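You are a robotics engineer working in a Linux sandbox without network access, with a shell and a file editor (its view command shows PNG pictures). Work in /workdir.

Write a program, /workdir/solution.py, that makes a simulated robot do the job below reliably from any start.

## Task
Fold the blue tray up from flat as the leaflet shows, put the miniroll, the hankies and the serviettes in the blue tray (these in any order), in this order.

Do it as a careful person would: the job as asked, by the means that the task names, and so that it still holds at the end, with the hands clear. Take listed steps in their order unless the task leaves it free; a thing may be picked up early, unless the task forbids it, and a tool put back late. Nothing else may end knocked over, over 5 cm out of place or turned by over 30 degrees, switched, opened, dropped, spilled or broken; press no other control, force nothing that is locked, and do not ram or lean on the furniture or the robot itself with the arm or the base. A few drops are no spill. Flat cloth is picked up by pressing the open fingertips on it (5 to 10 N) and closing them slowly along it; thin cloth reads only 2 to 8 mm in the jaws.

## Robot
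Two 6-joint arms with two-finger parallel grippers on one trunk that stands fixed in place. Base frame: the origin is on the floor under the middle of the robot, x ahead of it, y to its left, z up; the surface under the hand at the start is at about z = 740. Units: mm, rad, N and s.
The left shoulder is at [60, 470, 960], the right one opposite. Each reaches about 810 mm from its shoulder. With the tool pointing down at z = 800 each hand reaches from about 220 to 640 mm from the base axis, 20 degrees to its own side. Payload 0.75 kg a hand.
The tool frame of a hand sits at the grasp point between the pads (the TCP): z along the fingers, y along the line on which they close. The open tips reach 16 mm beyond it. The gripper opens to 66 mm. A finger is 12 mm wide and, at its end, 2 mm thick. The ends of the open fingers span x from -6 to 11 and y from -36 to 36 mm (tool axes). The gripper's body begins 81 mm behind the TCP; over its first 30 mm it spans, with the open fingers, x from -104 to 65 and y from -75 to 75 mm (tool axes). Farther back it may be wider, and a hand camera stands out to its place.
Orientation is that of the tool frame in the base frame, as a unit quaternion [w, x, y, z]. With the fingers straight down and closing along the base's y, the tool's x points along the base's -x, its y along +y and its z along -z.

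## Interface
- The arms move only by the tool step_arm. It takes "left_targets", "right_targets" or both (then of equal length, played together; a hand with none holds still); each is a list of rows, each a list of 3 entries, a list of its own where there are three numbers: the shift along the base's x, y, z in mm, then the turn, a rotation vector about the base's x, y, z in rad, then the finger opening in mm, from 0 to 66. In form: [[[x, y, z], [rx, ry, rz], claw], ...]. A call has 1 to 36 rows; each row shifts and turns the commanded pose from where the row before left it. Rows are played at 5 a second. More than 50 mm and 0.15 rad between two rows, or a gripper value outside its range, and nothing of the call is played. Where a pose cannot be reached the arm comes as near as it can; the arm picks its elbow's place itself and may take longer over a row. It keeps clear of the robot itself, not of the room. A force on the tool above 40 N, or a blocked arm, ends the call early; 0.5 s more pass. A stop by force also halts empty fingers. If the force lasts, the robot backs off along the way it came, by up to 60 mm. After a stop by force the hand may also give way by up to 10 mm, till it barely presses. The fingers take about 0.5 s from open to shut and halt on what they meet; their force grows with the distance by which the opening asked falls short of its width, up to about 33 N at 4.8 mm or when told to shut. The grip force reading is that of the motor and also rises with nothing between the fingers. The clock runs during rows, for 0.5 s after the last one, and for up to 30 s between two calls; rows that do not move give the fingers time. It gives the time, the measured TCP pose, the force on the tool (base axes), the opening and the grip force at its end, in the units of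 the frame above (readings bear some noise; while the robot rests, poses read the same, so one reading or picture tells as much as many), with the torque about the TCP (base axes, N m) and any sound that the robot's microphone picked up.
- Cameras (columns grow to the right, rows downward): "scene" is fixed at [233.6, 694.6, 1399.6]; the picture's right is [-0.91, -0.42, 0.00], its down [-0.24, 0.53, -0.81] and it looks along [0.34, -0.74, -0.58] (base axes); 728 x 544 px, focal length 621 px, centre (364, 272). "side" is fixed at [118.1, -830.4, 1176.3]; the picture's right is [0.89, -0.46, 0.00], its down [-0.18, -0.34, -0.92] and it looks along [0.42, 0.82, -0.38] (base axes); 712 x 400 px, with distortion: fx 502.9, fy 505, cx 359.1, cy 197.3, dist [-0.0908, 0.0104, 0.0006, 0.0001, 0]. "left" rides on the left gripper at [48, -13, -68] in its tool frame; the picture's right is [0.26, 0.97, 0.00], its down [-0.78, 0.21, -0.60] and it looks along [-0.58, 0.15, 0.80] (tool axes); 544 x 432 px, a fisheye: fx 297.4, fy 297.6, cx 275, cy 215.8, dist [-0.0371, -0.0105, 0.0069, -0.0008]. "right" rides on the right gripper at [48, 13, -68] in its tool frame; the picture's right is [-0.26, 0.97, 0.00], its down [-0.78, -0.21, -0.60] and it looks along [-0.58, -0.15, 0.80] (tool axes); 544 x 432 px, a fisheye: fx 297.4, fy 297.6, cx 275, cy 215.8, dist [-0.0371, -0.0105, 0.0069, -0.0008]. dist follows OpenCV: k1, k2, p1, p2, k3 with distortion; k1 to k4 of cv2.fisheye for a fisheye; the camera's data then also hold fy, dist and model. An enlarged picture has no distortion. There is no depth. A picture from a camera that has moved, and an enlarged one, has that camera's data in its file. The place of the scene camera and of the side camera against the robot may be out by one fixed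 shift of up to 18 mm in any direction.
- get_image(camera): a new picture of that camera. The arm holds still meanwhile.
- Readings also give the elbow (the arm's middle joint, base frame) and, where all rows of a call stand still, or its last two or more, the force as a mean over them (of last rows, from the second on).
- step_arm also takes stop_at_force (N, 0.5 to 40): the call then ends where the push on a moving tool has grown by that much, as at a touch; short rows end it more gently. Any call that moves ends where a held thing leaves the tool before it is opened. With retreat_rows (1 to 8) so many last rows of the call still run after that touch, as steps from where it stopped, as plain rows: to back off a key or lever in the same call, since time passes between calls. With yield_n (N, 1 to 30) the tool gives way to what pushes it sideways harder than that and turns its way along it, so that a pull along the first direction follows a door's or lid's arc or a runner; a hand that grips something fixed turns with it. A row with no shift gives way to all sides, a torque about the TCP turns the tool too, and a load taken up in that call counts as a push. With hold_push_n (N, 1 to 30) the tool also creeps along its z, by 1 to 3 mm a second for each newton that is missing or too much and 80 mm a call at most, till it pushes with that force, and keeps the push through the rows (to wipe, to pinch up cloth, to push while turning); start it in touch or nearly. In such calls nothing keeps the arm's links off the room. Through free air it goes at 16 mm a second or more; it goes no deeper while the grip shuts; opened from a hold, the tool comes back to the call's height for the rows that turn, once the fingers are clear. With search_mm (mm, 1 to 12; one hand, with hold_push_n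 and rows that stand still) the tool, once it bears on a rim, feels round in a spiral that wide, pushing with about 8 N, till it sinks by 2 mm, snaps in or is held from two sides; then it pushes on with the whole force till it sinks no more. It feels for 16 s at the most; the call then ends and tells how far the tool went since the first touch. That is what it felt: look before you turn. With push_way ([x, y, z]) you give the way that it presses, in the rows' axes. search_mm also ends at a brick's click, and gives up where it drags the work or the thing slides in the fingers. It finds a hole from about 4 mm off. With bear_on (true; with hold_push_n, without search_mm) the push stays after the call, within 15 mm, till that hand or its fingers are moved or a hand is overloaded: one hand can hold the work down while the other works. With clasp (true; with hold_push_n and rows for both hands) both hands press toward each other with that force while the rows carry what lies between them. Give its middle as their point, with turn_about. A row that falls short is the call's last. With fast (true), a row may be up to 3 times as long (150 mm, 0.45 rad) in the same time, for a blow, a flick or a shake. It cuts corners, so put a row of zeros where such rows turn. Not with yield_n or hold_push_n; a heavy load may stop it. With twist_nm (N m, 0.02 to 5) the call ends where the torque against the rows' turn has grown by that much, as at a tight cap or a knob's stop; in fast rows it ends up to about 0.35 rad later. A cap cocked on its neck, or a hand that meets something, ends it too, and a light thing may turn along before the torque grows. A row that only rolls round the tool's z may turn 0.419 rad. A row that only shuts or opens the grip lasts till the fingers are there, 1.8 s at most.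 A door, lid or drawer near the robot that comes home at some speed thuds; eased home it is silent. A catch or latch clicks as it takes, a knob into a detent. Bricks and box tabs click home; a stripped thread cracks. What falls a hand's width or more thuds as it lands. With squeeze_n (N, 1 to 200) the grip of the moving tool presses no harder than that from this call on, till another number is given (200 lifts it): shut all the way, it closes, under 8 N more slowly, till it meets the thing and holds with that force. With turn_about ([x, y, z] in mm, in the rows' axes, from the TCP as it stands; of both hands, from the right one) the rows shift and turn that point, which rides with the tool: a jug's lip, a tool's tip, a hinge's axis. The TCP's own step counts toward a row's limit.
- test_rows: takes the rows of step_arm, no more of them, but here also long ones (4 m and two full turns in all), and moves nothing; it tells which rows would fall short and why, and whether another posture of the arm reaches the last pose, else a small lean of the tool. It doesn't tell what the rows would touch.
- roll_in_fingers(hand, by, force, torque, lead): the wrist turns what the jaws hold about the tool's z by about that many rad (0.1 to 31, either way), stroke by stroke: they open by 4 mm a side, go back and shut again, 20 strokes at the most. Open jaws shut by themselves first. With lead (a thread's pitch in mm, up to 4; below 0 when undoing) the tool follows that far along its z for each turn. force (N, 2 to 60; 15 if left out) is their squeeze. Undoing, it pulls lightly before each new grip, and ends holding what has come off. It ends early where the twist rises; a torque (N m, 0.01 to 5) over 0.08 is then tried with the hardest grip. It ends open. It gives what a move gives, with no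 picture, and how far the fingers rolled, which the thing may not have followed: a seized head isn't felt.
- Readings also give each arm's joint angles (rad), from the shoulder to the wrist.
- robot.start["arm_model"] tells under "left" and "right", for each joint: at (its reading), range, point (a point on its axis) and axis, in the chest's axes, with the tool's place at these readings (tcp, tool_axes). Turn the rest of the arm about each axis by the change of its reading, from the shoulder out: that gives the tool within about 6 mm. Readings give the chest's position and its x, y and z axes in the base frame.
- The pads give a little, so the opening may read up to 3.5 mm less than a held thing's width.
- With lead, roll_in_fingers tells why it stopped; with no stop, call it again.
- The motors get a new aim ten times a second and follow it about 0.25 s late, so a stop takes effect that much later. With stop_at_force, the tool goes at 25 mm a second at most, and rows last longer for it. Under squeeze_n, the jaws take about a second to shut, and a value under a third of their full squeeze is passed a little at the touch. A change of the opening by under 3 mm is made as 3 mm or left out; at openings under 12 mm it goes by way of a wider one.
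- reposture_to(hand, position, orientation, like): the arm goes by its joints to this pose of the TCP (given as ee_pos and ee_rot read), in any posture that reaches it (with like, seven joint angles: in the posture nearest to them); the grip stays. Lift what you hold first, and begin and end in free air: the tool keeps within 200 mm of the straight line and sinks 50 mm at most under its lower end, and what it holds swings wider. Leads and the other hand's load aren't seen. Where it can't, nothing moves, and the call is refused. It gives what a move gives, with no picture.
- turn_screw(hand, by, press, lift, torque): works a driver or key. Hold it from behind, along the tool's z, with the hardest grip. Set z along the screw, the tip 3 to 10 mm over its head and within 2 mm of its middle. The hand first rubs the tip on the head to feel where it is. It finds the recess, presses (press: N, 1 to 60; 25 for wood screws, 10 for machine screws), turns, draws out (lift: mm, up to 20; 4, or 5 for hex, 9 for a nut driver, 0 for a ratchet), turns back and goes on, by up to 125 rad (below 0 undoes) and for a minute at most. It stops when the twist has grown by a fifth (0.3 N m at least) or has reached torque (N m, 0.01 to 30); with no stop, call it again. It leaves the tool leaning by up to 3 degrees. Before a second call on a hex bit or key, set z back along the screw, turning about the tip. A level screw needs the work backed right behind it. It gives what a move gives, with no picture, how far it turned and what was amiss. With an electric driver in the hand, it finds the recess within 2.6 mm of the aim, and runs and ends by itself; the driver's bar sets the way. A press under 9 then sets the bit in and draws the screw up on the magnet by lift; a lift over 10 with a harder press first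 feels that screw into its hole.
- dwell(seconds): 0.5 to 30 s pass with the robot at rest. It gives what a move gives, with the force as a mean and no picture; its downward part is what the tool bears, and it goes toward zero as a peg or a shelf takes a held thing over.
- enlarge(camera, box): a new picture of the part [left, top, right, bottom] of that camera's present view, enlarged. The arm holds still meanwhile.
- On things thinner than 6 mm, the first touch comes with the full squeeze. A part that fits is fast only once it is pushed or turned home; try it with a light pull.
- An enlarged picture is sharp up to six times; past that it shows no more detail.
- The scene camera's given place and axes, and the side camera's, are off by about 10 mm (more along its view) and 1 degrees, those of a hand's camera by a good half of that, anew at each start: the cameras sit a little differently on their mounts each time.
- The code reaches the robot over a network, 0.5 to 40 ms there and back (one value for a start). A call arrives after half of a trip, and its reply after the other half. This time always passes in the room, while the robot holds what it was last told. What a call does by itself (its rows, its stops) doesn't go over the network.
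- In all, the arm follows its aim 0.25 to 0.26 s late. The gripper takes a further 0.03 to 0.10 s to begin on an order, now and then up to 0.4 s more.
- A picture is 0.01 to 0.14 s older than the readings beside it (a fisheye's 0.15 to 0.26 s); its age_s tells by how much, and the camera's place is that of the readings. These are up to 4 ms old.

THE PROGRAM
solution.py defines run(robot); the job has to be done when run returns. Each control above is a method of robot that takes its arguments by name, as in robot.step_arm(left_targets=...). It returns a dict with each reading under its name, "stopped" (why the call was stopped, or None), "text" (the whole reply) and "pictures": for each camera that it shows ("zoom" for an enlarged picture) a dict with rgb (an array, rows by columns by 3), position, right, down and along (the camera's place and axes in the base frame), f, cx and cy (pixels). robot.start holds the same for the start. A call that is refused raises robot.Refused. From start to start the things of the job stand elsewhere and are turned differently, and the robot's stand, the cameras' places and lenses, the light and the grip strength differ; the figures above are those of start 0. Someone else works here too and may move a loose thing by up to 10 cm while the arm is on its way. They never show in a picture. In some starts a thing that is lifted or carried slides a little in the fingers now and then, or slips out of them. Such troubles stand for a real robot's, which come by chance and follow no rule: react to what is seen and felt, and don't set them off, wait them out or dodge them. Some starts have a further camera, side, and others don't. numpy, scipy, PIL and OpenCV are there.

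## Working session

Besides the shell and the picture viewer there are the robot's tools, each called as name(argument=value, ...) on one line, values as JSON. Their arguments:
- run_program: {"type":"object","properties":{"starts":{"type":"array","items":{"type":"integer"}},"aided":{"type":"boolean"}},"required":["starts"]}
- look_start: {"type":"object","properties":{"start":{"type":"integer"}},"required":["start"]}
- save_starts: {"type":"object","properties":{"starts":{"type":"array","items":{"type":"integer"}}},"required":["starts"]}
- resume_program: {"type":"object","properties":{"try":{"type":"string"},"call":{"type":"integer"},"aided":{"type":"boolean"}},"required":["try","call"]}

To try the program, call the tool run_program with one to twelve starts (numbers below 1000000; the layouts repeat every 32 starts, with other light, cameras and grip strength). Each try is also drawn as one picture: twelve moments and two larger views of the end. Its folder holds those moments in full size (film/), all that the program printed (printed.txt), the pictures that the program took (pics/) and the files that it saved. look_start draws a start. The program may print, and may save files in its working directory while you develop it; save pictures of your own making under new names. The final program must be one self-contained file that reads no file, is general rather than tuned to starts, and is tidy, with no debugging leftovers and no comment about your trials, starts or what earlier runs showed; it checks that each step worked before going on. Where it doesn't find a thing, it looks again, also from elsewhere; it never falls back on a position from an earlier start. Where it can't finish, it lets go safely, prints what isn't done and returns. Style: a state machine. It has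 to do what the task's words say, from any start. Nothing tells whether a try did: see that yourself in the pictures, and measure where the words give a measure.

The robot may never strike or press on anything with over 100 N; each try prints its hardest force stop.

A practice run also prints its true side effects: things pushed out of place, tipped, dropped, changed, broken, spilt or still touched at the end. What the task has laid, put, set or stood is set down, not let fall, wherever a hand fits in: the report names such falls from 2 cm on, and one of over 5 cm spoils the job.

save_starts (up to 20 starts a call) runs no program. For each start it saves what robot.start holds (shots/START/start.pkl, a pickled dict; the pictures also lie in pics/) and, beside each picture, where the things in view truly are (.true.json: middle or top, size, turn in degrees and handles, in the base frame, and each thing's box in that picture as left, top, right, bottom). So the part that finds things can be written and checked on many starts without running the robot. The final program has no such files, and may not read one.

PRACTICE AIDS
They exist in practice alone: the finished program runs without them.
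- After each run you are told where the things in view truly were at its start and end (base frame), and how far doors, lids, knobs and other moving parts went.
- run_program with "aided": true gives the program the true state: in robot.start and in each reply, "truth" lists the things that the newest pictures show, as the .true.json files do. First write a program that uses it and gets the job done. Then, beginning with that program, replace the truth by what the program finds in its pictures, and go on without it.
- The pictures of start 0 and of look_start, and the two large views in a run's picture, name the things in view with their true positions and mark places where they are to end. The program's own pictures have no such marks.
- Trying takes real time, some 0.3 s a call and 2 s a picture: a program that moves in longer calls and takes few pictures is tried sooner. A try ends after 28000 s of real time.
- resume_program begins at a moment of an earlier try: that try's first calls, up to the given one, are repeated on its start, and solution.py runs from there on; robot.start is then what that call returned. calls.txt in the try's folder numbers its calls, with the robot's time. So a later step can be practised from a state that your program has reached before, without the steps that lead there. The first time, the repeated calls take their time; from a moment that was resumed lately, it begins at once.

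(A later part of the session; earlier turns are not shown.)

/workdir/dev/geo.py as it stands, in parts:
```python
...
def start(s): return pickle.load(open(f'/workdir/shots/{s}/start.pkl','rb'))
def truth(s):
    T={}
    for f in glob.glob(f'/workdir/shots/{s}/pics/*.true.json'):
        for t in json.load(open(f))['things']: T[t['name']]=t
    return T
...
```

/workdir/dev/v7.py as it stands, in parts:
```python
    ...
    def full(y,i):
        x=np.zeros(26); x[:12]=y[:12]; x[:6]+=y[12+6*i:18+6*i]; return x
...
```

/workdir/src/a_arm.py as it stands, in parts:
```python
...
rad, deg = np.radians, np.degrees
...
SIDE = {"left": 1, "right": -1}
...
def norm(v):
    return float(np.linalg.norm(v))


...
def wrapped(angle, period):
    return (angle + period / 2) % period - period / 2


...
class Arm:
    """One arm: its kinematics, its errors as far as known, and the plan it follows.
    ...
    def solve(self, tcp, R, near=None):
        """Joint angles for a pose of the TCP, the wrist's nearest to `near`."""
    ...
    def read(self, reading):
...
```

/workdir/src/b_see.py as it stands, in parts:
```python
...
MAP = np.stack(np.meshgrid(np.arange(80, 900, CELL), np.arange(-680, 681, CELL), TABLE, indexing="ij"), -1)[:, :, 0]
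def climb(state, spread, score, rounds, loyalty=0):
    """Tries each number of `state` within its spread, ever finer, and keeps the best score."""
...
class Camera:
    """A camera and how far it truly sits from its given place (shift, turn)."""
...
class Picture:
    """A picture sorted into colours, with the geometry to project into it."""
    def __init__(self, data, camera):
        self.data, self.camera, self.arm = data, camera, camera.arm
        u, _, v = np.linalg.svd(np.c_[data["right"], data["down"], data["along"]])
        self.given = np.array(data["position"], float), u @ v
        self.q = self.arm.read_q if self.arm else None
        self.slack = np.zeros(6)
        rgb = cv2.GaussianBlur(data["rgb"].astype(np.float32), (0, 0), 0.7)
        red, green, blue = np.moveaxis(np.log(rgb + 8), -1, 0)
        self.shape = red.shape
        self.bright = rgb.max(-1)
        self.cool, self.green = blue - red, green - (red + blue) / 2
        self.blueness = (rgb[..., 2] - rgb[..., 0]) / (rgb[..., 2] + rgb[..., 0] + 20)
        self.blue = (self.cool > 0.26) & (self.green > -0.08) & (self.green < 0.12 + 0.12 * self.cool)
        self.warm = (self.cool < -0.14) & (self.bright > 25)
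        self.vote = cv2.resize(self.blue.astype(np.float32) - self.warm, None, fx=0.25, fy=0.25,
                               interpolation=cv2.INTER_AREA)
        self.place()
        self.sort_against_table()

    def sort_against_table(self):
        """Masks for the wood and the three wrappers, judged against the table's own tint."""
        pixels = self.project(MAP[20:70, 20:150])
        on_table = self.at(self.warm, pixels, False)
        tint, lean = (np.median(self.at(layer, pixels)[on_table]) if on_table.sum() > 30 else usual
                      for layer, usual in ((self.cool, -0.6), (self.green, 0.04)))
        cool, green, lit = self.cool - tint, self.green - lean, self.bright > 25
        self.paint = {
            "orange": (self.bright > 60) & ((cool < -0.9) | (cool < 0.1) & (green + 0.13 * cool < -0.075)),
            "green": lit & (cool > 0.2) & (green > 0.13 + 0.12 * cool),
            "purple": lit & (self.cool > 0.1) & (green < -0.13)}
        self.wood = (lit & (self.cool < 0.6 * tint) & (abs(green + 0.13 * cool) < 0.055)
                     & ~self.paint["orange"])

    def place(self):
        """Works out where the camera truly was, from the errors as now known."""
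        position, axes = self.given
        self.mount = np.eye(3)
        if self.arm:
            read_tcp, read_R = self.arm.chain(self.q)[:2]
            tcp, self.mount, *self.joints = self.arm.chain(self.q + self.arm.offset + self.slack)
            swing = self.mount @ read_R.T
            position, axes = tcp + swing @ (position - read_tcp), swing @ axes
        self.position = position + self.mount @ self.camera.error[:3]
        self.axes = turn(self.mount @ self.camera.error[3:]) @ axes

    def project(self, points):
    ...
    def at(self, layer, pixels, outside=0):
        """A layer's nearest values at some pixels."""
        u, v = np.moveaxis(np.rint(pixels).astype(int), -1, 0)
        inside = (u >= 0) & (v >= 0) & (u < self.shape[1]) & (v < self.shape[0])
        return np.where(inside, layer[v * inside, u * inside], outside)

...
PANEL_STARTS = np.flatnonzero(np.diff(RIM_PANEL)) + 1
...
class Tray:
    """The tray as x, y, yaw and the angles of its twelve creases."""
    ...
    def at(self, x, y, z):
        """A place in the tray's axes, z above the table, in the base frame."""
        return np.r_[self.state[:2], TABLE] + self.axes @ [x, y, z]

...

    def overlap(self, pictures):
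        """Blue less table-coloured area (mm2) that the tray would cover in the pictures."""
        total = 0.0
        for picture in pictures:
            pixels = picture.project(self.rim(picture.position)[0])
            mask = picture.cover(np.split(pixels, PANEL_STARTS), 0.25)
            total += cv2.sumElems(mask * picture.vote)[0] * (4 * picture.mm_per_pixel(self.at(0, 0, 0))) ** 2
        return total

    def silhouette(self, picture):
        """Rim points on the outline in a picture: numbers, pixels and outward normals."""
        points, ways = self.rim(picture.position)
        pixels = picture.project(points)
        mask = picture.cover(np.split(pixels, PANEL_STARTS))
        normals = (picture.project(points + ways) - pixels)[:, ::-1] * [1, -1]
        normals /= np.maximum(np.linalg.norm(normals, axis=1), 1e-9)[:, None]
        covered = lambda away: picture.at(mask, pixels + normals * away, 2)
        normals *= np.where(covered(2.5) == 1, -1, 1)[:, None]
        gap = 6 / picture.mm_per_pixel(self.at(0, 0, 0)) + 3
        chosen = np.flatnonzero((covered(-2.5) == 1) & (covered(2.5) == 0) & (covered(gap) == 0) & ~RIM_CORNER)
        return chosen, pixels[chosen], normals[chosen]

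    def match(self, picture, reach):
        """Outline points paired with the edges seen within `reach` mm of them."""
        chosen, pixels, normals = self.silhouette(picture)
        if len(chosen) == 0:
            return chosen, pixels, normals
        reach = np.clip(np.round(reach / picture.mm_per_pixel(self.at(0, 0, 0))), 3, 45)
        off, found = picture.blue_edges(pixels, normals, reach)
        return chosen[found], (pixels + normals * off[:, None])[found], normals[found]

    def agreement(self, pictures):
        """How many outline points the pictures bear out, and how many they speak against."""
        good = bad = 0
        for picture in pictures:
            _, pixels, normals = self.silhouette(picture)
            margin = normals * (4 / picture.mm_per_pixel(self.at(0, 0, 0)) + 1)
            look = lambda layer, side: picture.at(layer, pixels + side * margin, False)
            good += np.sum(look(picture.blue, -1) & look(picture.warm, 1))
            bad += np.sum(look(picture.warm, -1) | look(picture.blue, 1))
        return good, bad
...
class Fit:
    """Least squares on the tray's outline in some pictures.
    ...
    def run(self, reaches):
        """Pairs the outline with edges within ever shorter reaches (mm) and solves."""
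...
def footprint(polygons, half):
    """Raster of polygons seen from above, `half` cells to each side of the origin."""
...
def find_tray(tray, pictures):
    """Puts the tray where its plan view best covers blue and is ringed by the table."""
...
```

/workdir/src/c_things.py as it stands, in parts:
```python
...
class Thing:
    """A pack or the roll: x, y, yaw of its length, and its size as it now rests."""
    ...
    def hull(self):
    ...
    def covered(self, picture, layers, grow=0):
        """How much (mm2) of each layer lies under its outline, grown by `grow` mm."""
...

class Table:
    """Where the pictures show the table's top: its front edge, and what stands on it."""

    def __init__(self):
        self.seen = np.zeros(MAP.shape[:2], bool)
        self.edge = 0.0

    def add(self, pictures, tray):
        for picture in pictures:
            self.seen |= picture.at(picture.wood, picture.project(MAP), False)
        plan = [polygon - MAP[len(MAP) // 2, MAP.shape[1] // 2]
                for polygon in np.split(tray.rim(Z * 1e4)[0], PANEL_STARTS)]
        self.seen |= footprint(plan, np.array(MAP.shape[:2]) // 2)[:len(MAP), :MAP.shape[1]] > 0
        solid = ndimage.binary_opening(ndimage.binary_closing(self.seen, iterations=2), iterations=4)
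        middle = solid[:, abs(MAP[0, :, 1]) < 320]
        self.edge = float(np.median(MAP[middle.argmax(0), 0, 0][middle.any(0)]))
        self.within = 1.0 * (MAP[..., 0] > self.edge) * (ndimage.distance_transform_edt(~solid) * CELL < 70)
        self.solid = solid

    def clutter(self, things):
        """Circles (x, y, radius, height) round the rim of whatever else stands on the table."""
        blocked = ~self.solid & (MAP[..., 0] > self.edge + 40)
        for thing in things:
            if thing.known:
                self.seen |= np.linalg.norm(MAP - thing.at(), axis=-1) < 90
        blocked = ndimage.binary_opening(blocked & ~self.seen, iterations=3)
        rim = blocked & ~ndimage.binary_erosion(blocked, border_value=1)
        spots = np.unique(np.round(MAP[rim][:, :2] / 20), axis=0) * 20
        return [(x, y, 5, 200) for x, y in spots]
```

View /workdir/my/a.png

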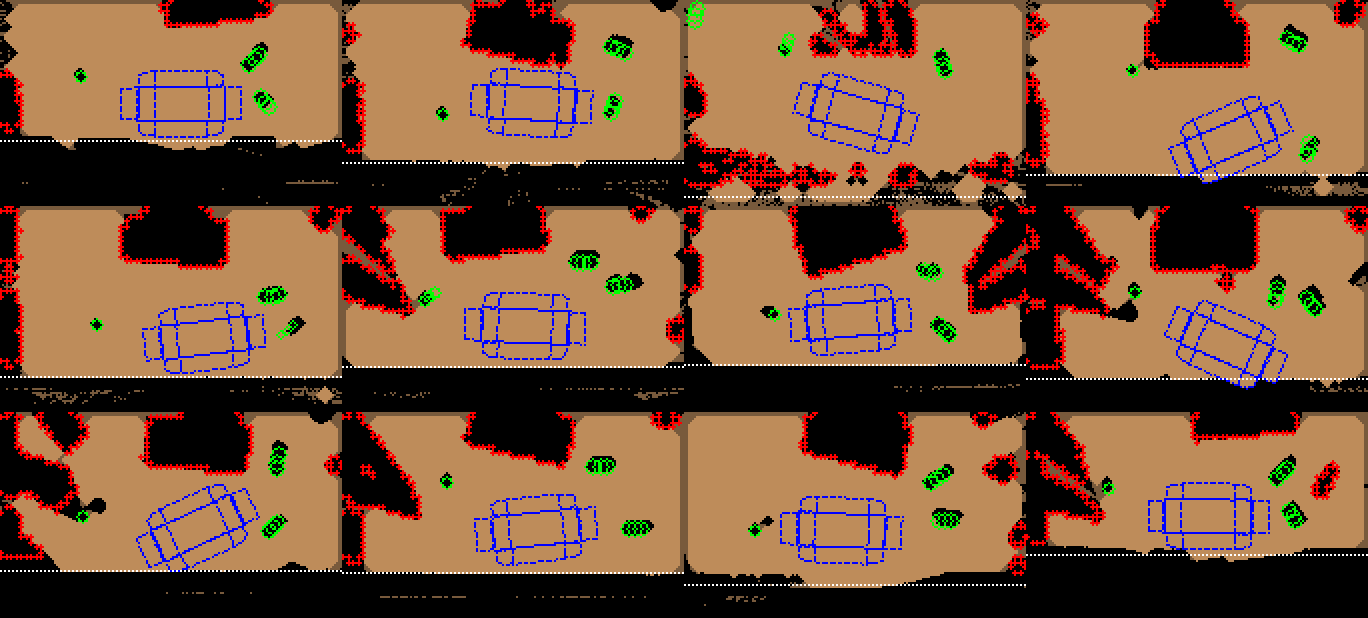

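```bash
cd /workdir; cat > dev/d0.py <<'E'
import pickle,sys,time,glob,json
sys.path.insert(0,'dev'); from geo import start,truth; from v1 import true_tray
exec(''.join(open(f).read() for f in sorted(glob.glob('src/*.py'))))
np.set_printoptions(precision=1,suppress=True,linewidth=220,floatmode='fixed',sign=' ')
FLAT=np.r_[40,40,.2,np.full(12,1e-4)]
def load(s):
    log,pics,T=pickle.load(open(f'runs/047_start{s}/cal.pkl','rb')); S=start(s)
    arms={h:Arm(h,S) for h in SIDE}; cams={h:Camera(arms[h]) for h in SIDE}; cams['scene']=Camera(); P=[]
    A=lambda c:(lambda u,_,v:u@v)(*np.linalg.svd(np.c_[c['right'],c['down'],c['along']]))
    for h,c,_ in pics:
        if h in arms:
            a=arms[h]; p0,R0=Arm(h,S).read_pose; m=R0.T@(S['pictures'][h]['position']-p0); M=R0.T@A(S['pictures'][h]); R=A(c)@M.T
            a.read_q=a.solve(c['position']-R@m,R)
        P.append(Picture(c,cams[h]))
    return arms,cams,P
def load0(s):
    S=start(s); arms={h:Arm(h,S) for h in SIDE}; cams={h:Camera(arms[h]) for h in SIDE}; cams['scene']=Camera()
    return arms,cams,[Picture(S['pictures'][c],cams[c]) for c in ('scene','left','right')]
def things(): return [Thing('hankies','green',(105,50,26)),Thing('serviettes','orange',(100,52,36)),Thing('miniroll','purple',(52,52,98),True)]
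def paintim(p,w=375):
    im=p.data['rgb'].copy(); m=im//3; m[p.wood]=(110,80,30); m[p.blue]=(0,0,200)
    for n,c in (('orange',(255,120,0)),('green',(0,255,0)),('purple',(255,0,255))): m[p.paint[n]]=c
    return np.vstack([cv2.resize(x,(w,int(w*.78)),interpolation=cv2.INTER_AREA) for x in (im,m)])[...,::-1]
def drawim(tray,p,w=380,th=()):
    im=p.data['rgb'].copy(); k,px,n=tray.silhouette(p); k2,_,_=tray.match(p,3)
    for i,u in zip(k,px): cv2.circle(im,tuple((u*16).astype(int)),32,(0,255,0) if i in k2 else (255,0,0),-1,cv2.LINE_AA,4)
    for t in th: cv2.polylines(im,[cv2.convexHull(np.clip(p.project(t.hull()),-2000,2000).astype(np.int32))],True,(255,255,0),1)
    return cv2.resize(im,(w,int(w*.79)),interpolation=cv2.INTER_AREA)[...,::-1]
def tile(ims,cols,f='my/a.png'):
    ims=list(ims)
    while len(ims)%cols: ims.append(ims[0]*0)
    cv2.imwrite(f,np.vstack([np.hstack(ims[i:i+cols]) for i in range(0,len(ims),cols)]))
E
python3 - <<'E'
exec(open('dev/d0.py').read())
P=load(22)[2]; tile([paintim(p) for p in [P[2],P[0],load0(17)[2][0],load0(23)[2][0]]],4)
E
```

```text
(no output)
```

View /workdir/my/a.png

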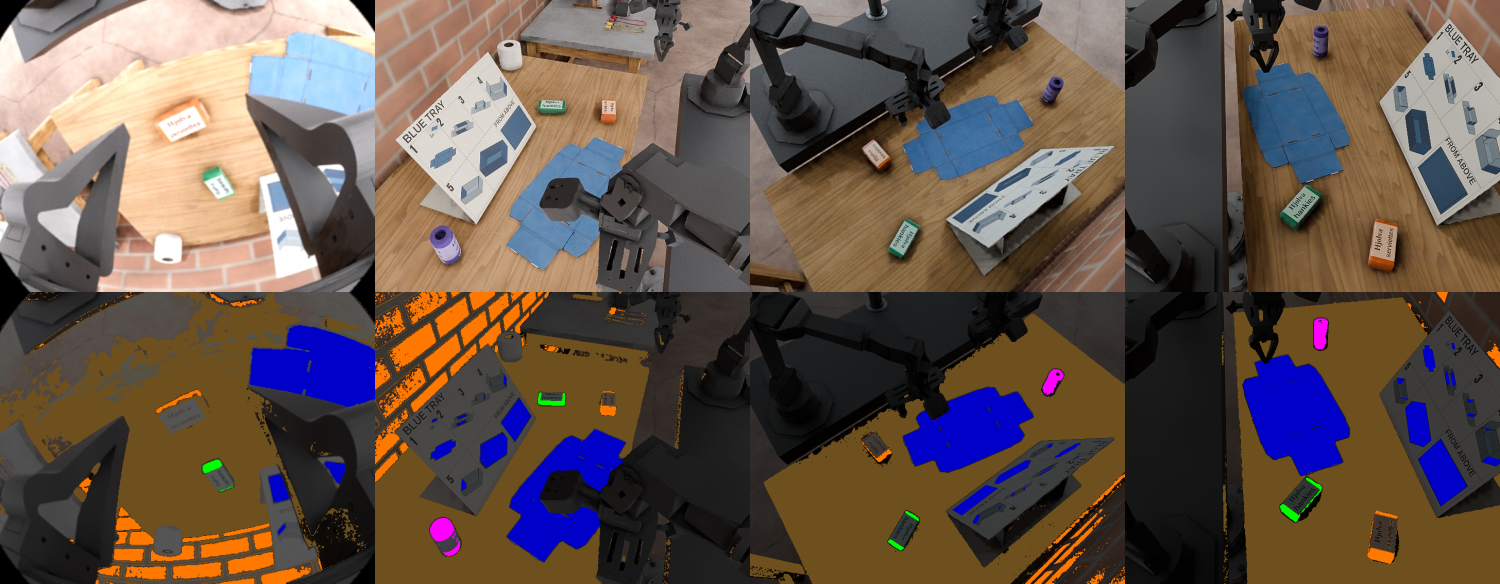

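```bash
cd /workdir; python3 - <<'E'
exec(open('dev/d0.py').read())
p=load(22)[2][2]; im=p.data['rgb']
c=im[125:215,215:320]; big=cv2.resize(c,None,fx=5,fy=5,interpolation=cv2.INTER_NEAREST)
def plot(f,lo,hi):
    out=np.zeros((450,480,3),np.uint8)
    for reg,col in ((im[60:130,100:330],(120,120,120)),(im[215:330,190:280],(0,160,255)),(c,(0,255,0))):
        x=cv2.GaussianBlur(reg.astype(np.float32),(0,0),.7).reshape(-1,3)+8
        out[np.clip((hi-f(x))/(hi-lo)*449,0,449).astype(int),np.clip(x[:,1]*1.8,0,479).astype(int)]=col
    return out
cv2.imwrite('my/a.png',np.hstack([big[...,::-1],plot(lambda x:np.log(x[:,2]/x[:,1]),-1,.1),plot(lambda x:np.log(x[:,0]/x[:,1]),-.1,.7)]))
E=[]
for s in range(32):
    for q in load0(s)[2]: E.append((np.median(q.data['rgb'][q.wood][:,0]),np.mean(q.data['rgb'][q.wood][:,0]>252)))
E=np.array(E); print(np.sort(E[:,0]).astype(int)); print(np.sort(E[:,1])[-12:]*100, np.median(im[p.wood],0))
E
```

```text
[ 118  125  126  128  134  134  134  135  137  140  143  143  144  144  145  147  147  147  149  150  150  150  151  151  151  152  153  153  154  154  156  158  159  159  159  159  160  160  161  161  162  163  163
  163  165  165  166  167  168  169  169  169  170  170  171  172  172  175  175  175  176  176  177  177  177  178  178  178  179  179  180  180  182  182  182  182  183  184  184  185  185  185  186  186  186  187
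  188  188  189  189  192  192  193  199  202  254]
[  0.0   0.0   0.0   0.0   0.0   0.0   0.0   0.0   0.0   0.0   0.1  70.1] [ 249.0  207.0  172.0]
```

View /workdir/my/a.png

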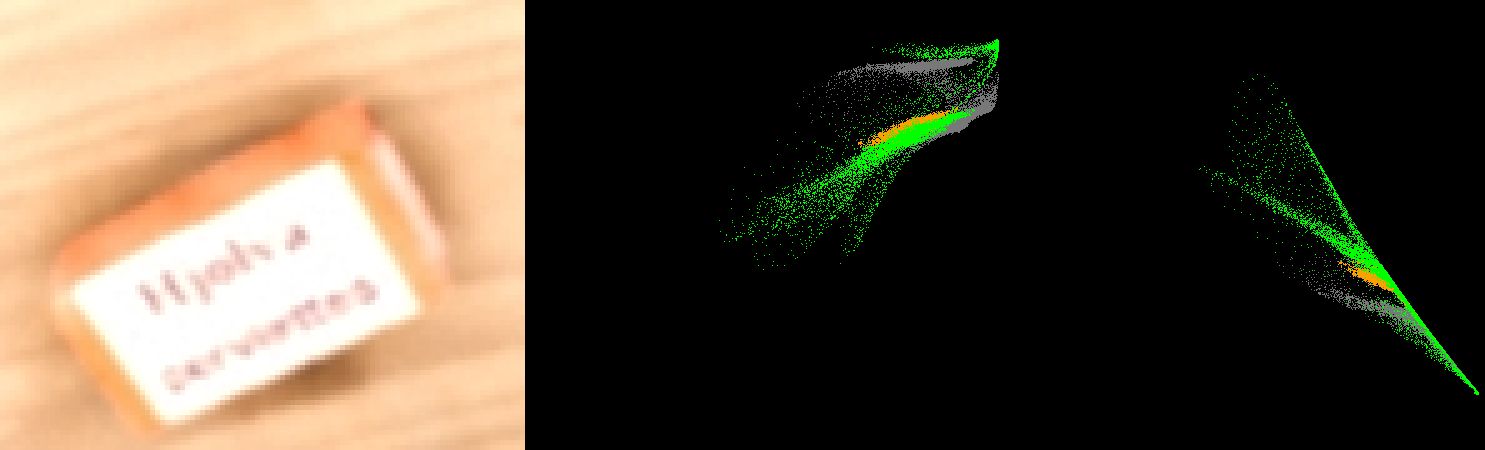

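```bash
cd /workdir; python3 - <<'E'
s=open('src/b_see.py').read()
i=s.index('    def sort_against_table'); j=s.index('    def place(self)')
s=s[:i]+'''    def sort_against_table(self, light):
        """Masks for wood, wrappers and labels, judged against the table's own colour."""
        pixels = self.project(MAP[20:70, 20:150])
        on_table = self.at(self.warm, pixels, False)
        tint, cast, shade, peak = (
            np.median(self.at(layer, pixels)[on_table]) if on_table.sum() > 30 else usual
            for layer, usual in ((self.cool, -0.6), (self.green, 0.04), (light, 130), (self.bright, 170)))
        cool, green, lit = self.cool - tint, self.green - cast, self.bright > 25
        self.glaring = peak > 230
        self.paint = {
            "orange": (self.bright > 60) & ((cool < -0.9) | (cool < 0.1) & (green + 0.13 * cool < -0.075)),
            "green": lit & (cool > 0.2) & (green > 0.13 + 0.12 * cool),
            "purple": lit & (self.cool > 0.1) & (green < -0.13)}
        self.wood = (lit & (self.cool < 0.6 * tint) & (abs(green + 0.13 * cool) < 0.055)
                     & ~self.paint["orange"])
        self.label = (self.cool > 0.55 * tint) & (self.cool < 0.26) & (light > shade)

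'''+s[j:]
s=s.replace("self.sort_against_table()","self.sort_against_table(rgb[..., 1])")
open('src/b_see.py','w').write(s)
s=open('src/c_things.py').read()
i=s.index('    def overlap(self'); j=s.index('class Table')
s=s[:i]+'''    def overlap(self, pictures):
        return sum(self.covered(picture, (picture.paint[self.colour], picture.label, picture.wood, picture.blue))
                   @ (1, 0.5, -1, -0.4) for picture in pictures)

    def shown_in(self, picture):
        """Whether it fills its outline as it should, with the table or the tray round it."""
        layers = (picture.paint[self.colour], picture.label, picture.wood, picture.blue,
                  np.ones(picture.shape, bool))
        paint, label, wood, _, whole = inner = self.covered(picture, layers)
        stray, _, *ground, ring = self.covered(picture, layers, 10) - inner
        return (paint > 400 and paint + label > max(0.4 * whole, 1800) and wood < 0.3 * whole
                and stray < 0.15 * ring and sum(ground) > 0.45 * ring)

    def fit(self, pictures, spread):
        """Tries each way of resting near the present place, the present one favoured."""
        home, usual, found = self.state.copy(), self.size, []
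        for self.size in self.rests:
            for yaw in rad([0, 60, 120]):
                self.state = home + [0, 0, yaw]
                climb(self.state, np.array([spread, spread, rad(40)]), lambda: self.overlap(pictures), 3)
                score = self.overlap(pictures)
                found.append((score + 0.2 * abs(score) * (self.size == usual), self.size, self.state))
        _, self.size, self.state = max(found, key=lambda entry: entry[0])
        climb(self.state, np.array([12, 12, rad(15)]), lambda: self.overlap(pictures), 4)

    def find(self, pictures, table):
        """Looks for it all over the table; where no picture shows it well, nothing changes."""
        size = self.size
        found = [(-np.inf, self.state, size)]
        votes = sum(picture.at(picture.paint[self.colour], picture.project(MAP + Z * 25), False)
                    for picture in pictures)
        votes = ndimage.gaussian_filter(1.0 * votes * table.within, 3.5)
        while votes.max() > 0.03 and len(found) < 4:
            self.state, self.size = np.r_[MAP.reshape(-1, 3)[votes.argmax(), :2], 0], size
            votes[np.linalg.norm(MAP - self.at(), axis=-1) < 110] = 0
            near = [picture for picture in pictures
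                    if self.covered(picture, [picture.paint[self.colour]], 40)[0] > 300]
            self.fit(near, 50)
            shown = any(self.shown_in(picture) for picture in near)
            found.append((self.overlap(near) if shown else -np.inf, self.state, self.size))
        score, self.state, self.size = max(found, key=lambda entry: entry[0])
        self.known |= score > 0
        return score > 0


class Table:
    """Where the pictures show the table's top: its front edge, and what stands on it."""

    def __init__(self, pictures, tray):
        middle = np.array(MAP.shape[:2]) // 2
        plan = np.split(tray.rim(Z * 1e4)[0] - MAP[tuple(middle)], PANEL_STARTS)
        self.seen = footprint(plan, middle)[:len(MAP), :MAP.shape[1]] > 0
        for picture in [picture for picture in pictures if not picture.glaring] or pictures:
            self.seen |= picture.at(picture.wood, picture.project(MAP), False)
        self.seen = ndimage.binary_opening(ndimage.binary_closing(self.seen), iterations=4)
        band = self.seen[:, abs(MAP[0, :, 1]) < 400]
        self.edge = float(np.percentile(MAP[band.argmax(0), 0, 0][band.any(0)], 60))
        self.within = (MAP[..., 0] > self.edge) & ndimage.binary_fill_holes(
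            ndimage.binary_dilation(self.seen, iterations=5))

    def clutter(self, things):
        """Circles (x, y, radius, height) round the rim of whatever else stands on the table."""
        for thing in things:
            if thing.known:
                self.seen |= np.linalg.norm(MAP - thing.at(), axis=-1) < 90
        blocked = ndimage.binary_opening(~self.seen & (MAP[..., 0] > self.edge + 40), iterations=3)
        rim = blocked & ~ndimage.binary_erosion(blocked, border_value=1)
        return [(x, y, 5, 200) for x, y in np.unique(np.round(MAP[rim][:, :2] / 20), axis=0) * 20]
'''
open('src/c_things.py','w').write(s)
E
cat > dev/t5.py <<'E'
exec(open('dev/d0.py').read())
for n,s in enumerate([6,13,22,30,11]+list(range(32))):
    full=n<5
    arms,cams,P=(load(s) if full else load0(s))[:3]; t=Tray(); find_tray(t,P[:3])
    Fit(t,t.state.copy(),FLAT,P[:7],True).run((40,30,20,12,6,3))
    if full: Fit(t,t.state.copy(),FLAT,P,True).run((20,12,6,3,3))
    t0=time.time(); tb=Table(P,t); th=things(); T=truth(s); o='%2d edge %d'%(s,tb.edge); bad=full
    for k in th:
        ok=k.find(P[:5],tb); g=T[k.name]; bad|=not ok or k.size!=k.rests[0] or norm(k.state[:2]-g['centre'][:2])>16
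        o+=' | %s %s %s%s'%(k.name[:3],k.state[:2]-g['centre'][:2],'%.0f'%wrapped(deg(k.state[2])-g['yaw'],180) if not k.is_round else '','' if k.size==k.rests[0] else ' REST') if ok else ' | %s ---'%k.name[:3]
    if bad: print(o,'%.1f'%(time.time()-t0))
    pickle.dump((t.state,tb.edge,tb.clutter(th),[k.state for k in th]),open(f'my/lay{s}.pkl','wb')) if (full or s not in (6,13,22,30,11)) else 0
E
python3 dev/t5.py
```

```text
 6 edge 352 | han [ 7.7  1.7] -0 | ser [ 3.7  1.8] 1 | min [ 2.7  3.2]  2.6
13 edge 256 | han [ 6.7 -1.0] 1 | ser [ 3.2  1.1] -0 | min [ 1.2  2.2]  2.4
22 edge 278 | han [ 0.2 -2.8] -1 | ser [-1.6  0.6] 0 | min [ 3.3 -1.8]  2.2
30 edge 208 | han [ 0.6  5.8] 2 | ser [-0.7  3.0] 1 | min [-0.6  2.5]  2.5
11 edge 216 | han [ 6.2 -0.7] 1 | ser [ 5.5 -2.1] -1 | min [ 4.7  1.2]  2.0
 0 edge 256 | han [-1.7 -6.9] 1 | ser [-4.0 -8.1] -0 | min [ 11.4 -23.9]  REST 2.0
11 edge 208 | han [ 0.6 -3.1] -0 | ser [ 1.2  1.7] 4 REST | min [-5.6  2.3]  1.7
17 edge 206 | han [ 0.2 -6.4] -0 | ser --- | min [ 6.9 -0.7]  1.4
22 edge 304 | han [ 4.0 -2.9] 0 | ser [19.7 -5.7] -82 | min [ 7.1  1.2]  1.6
```

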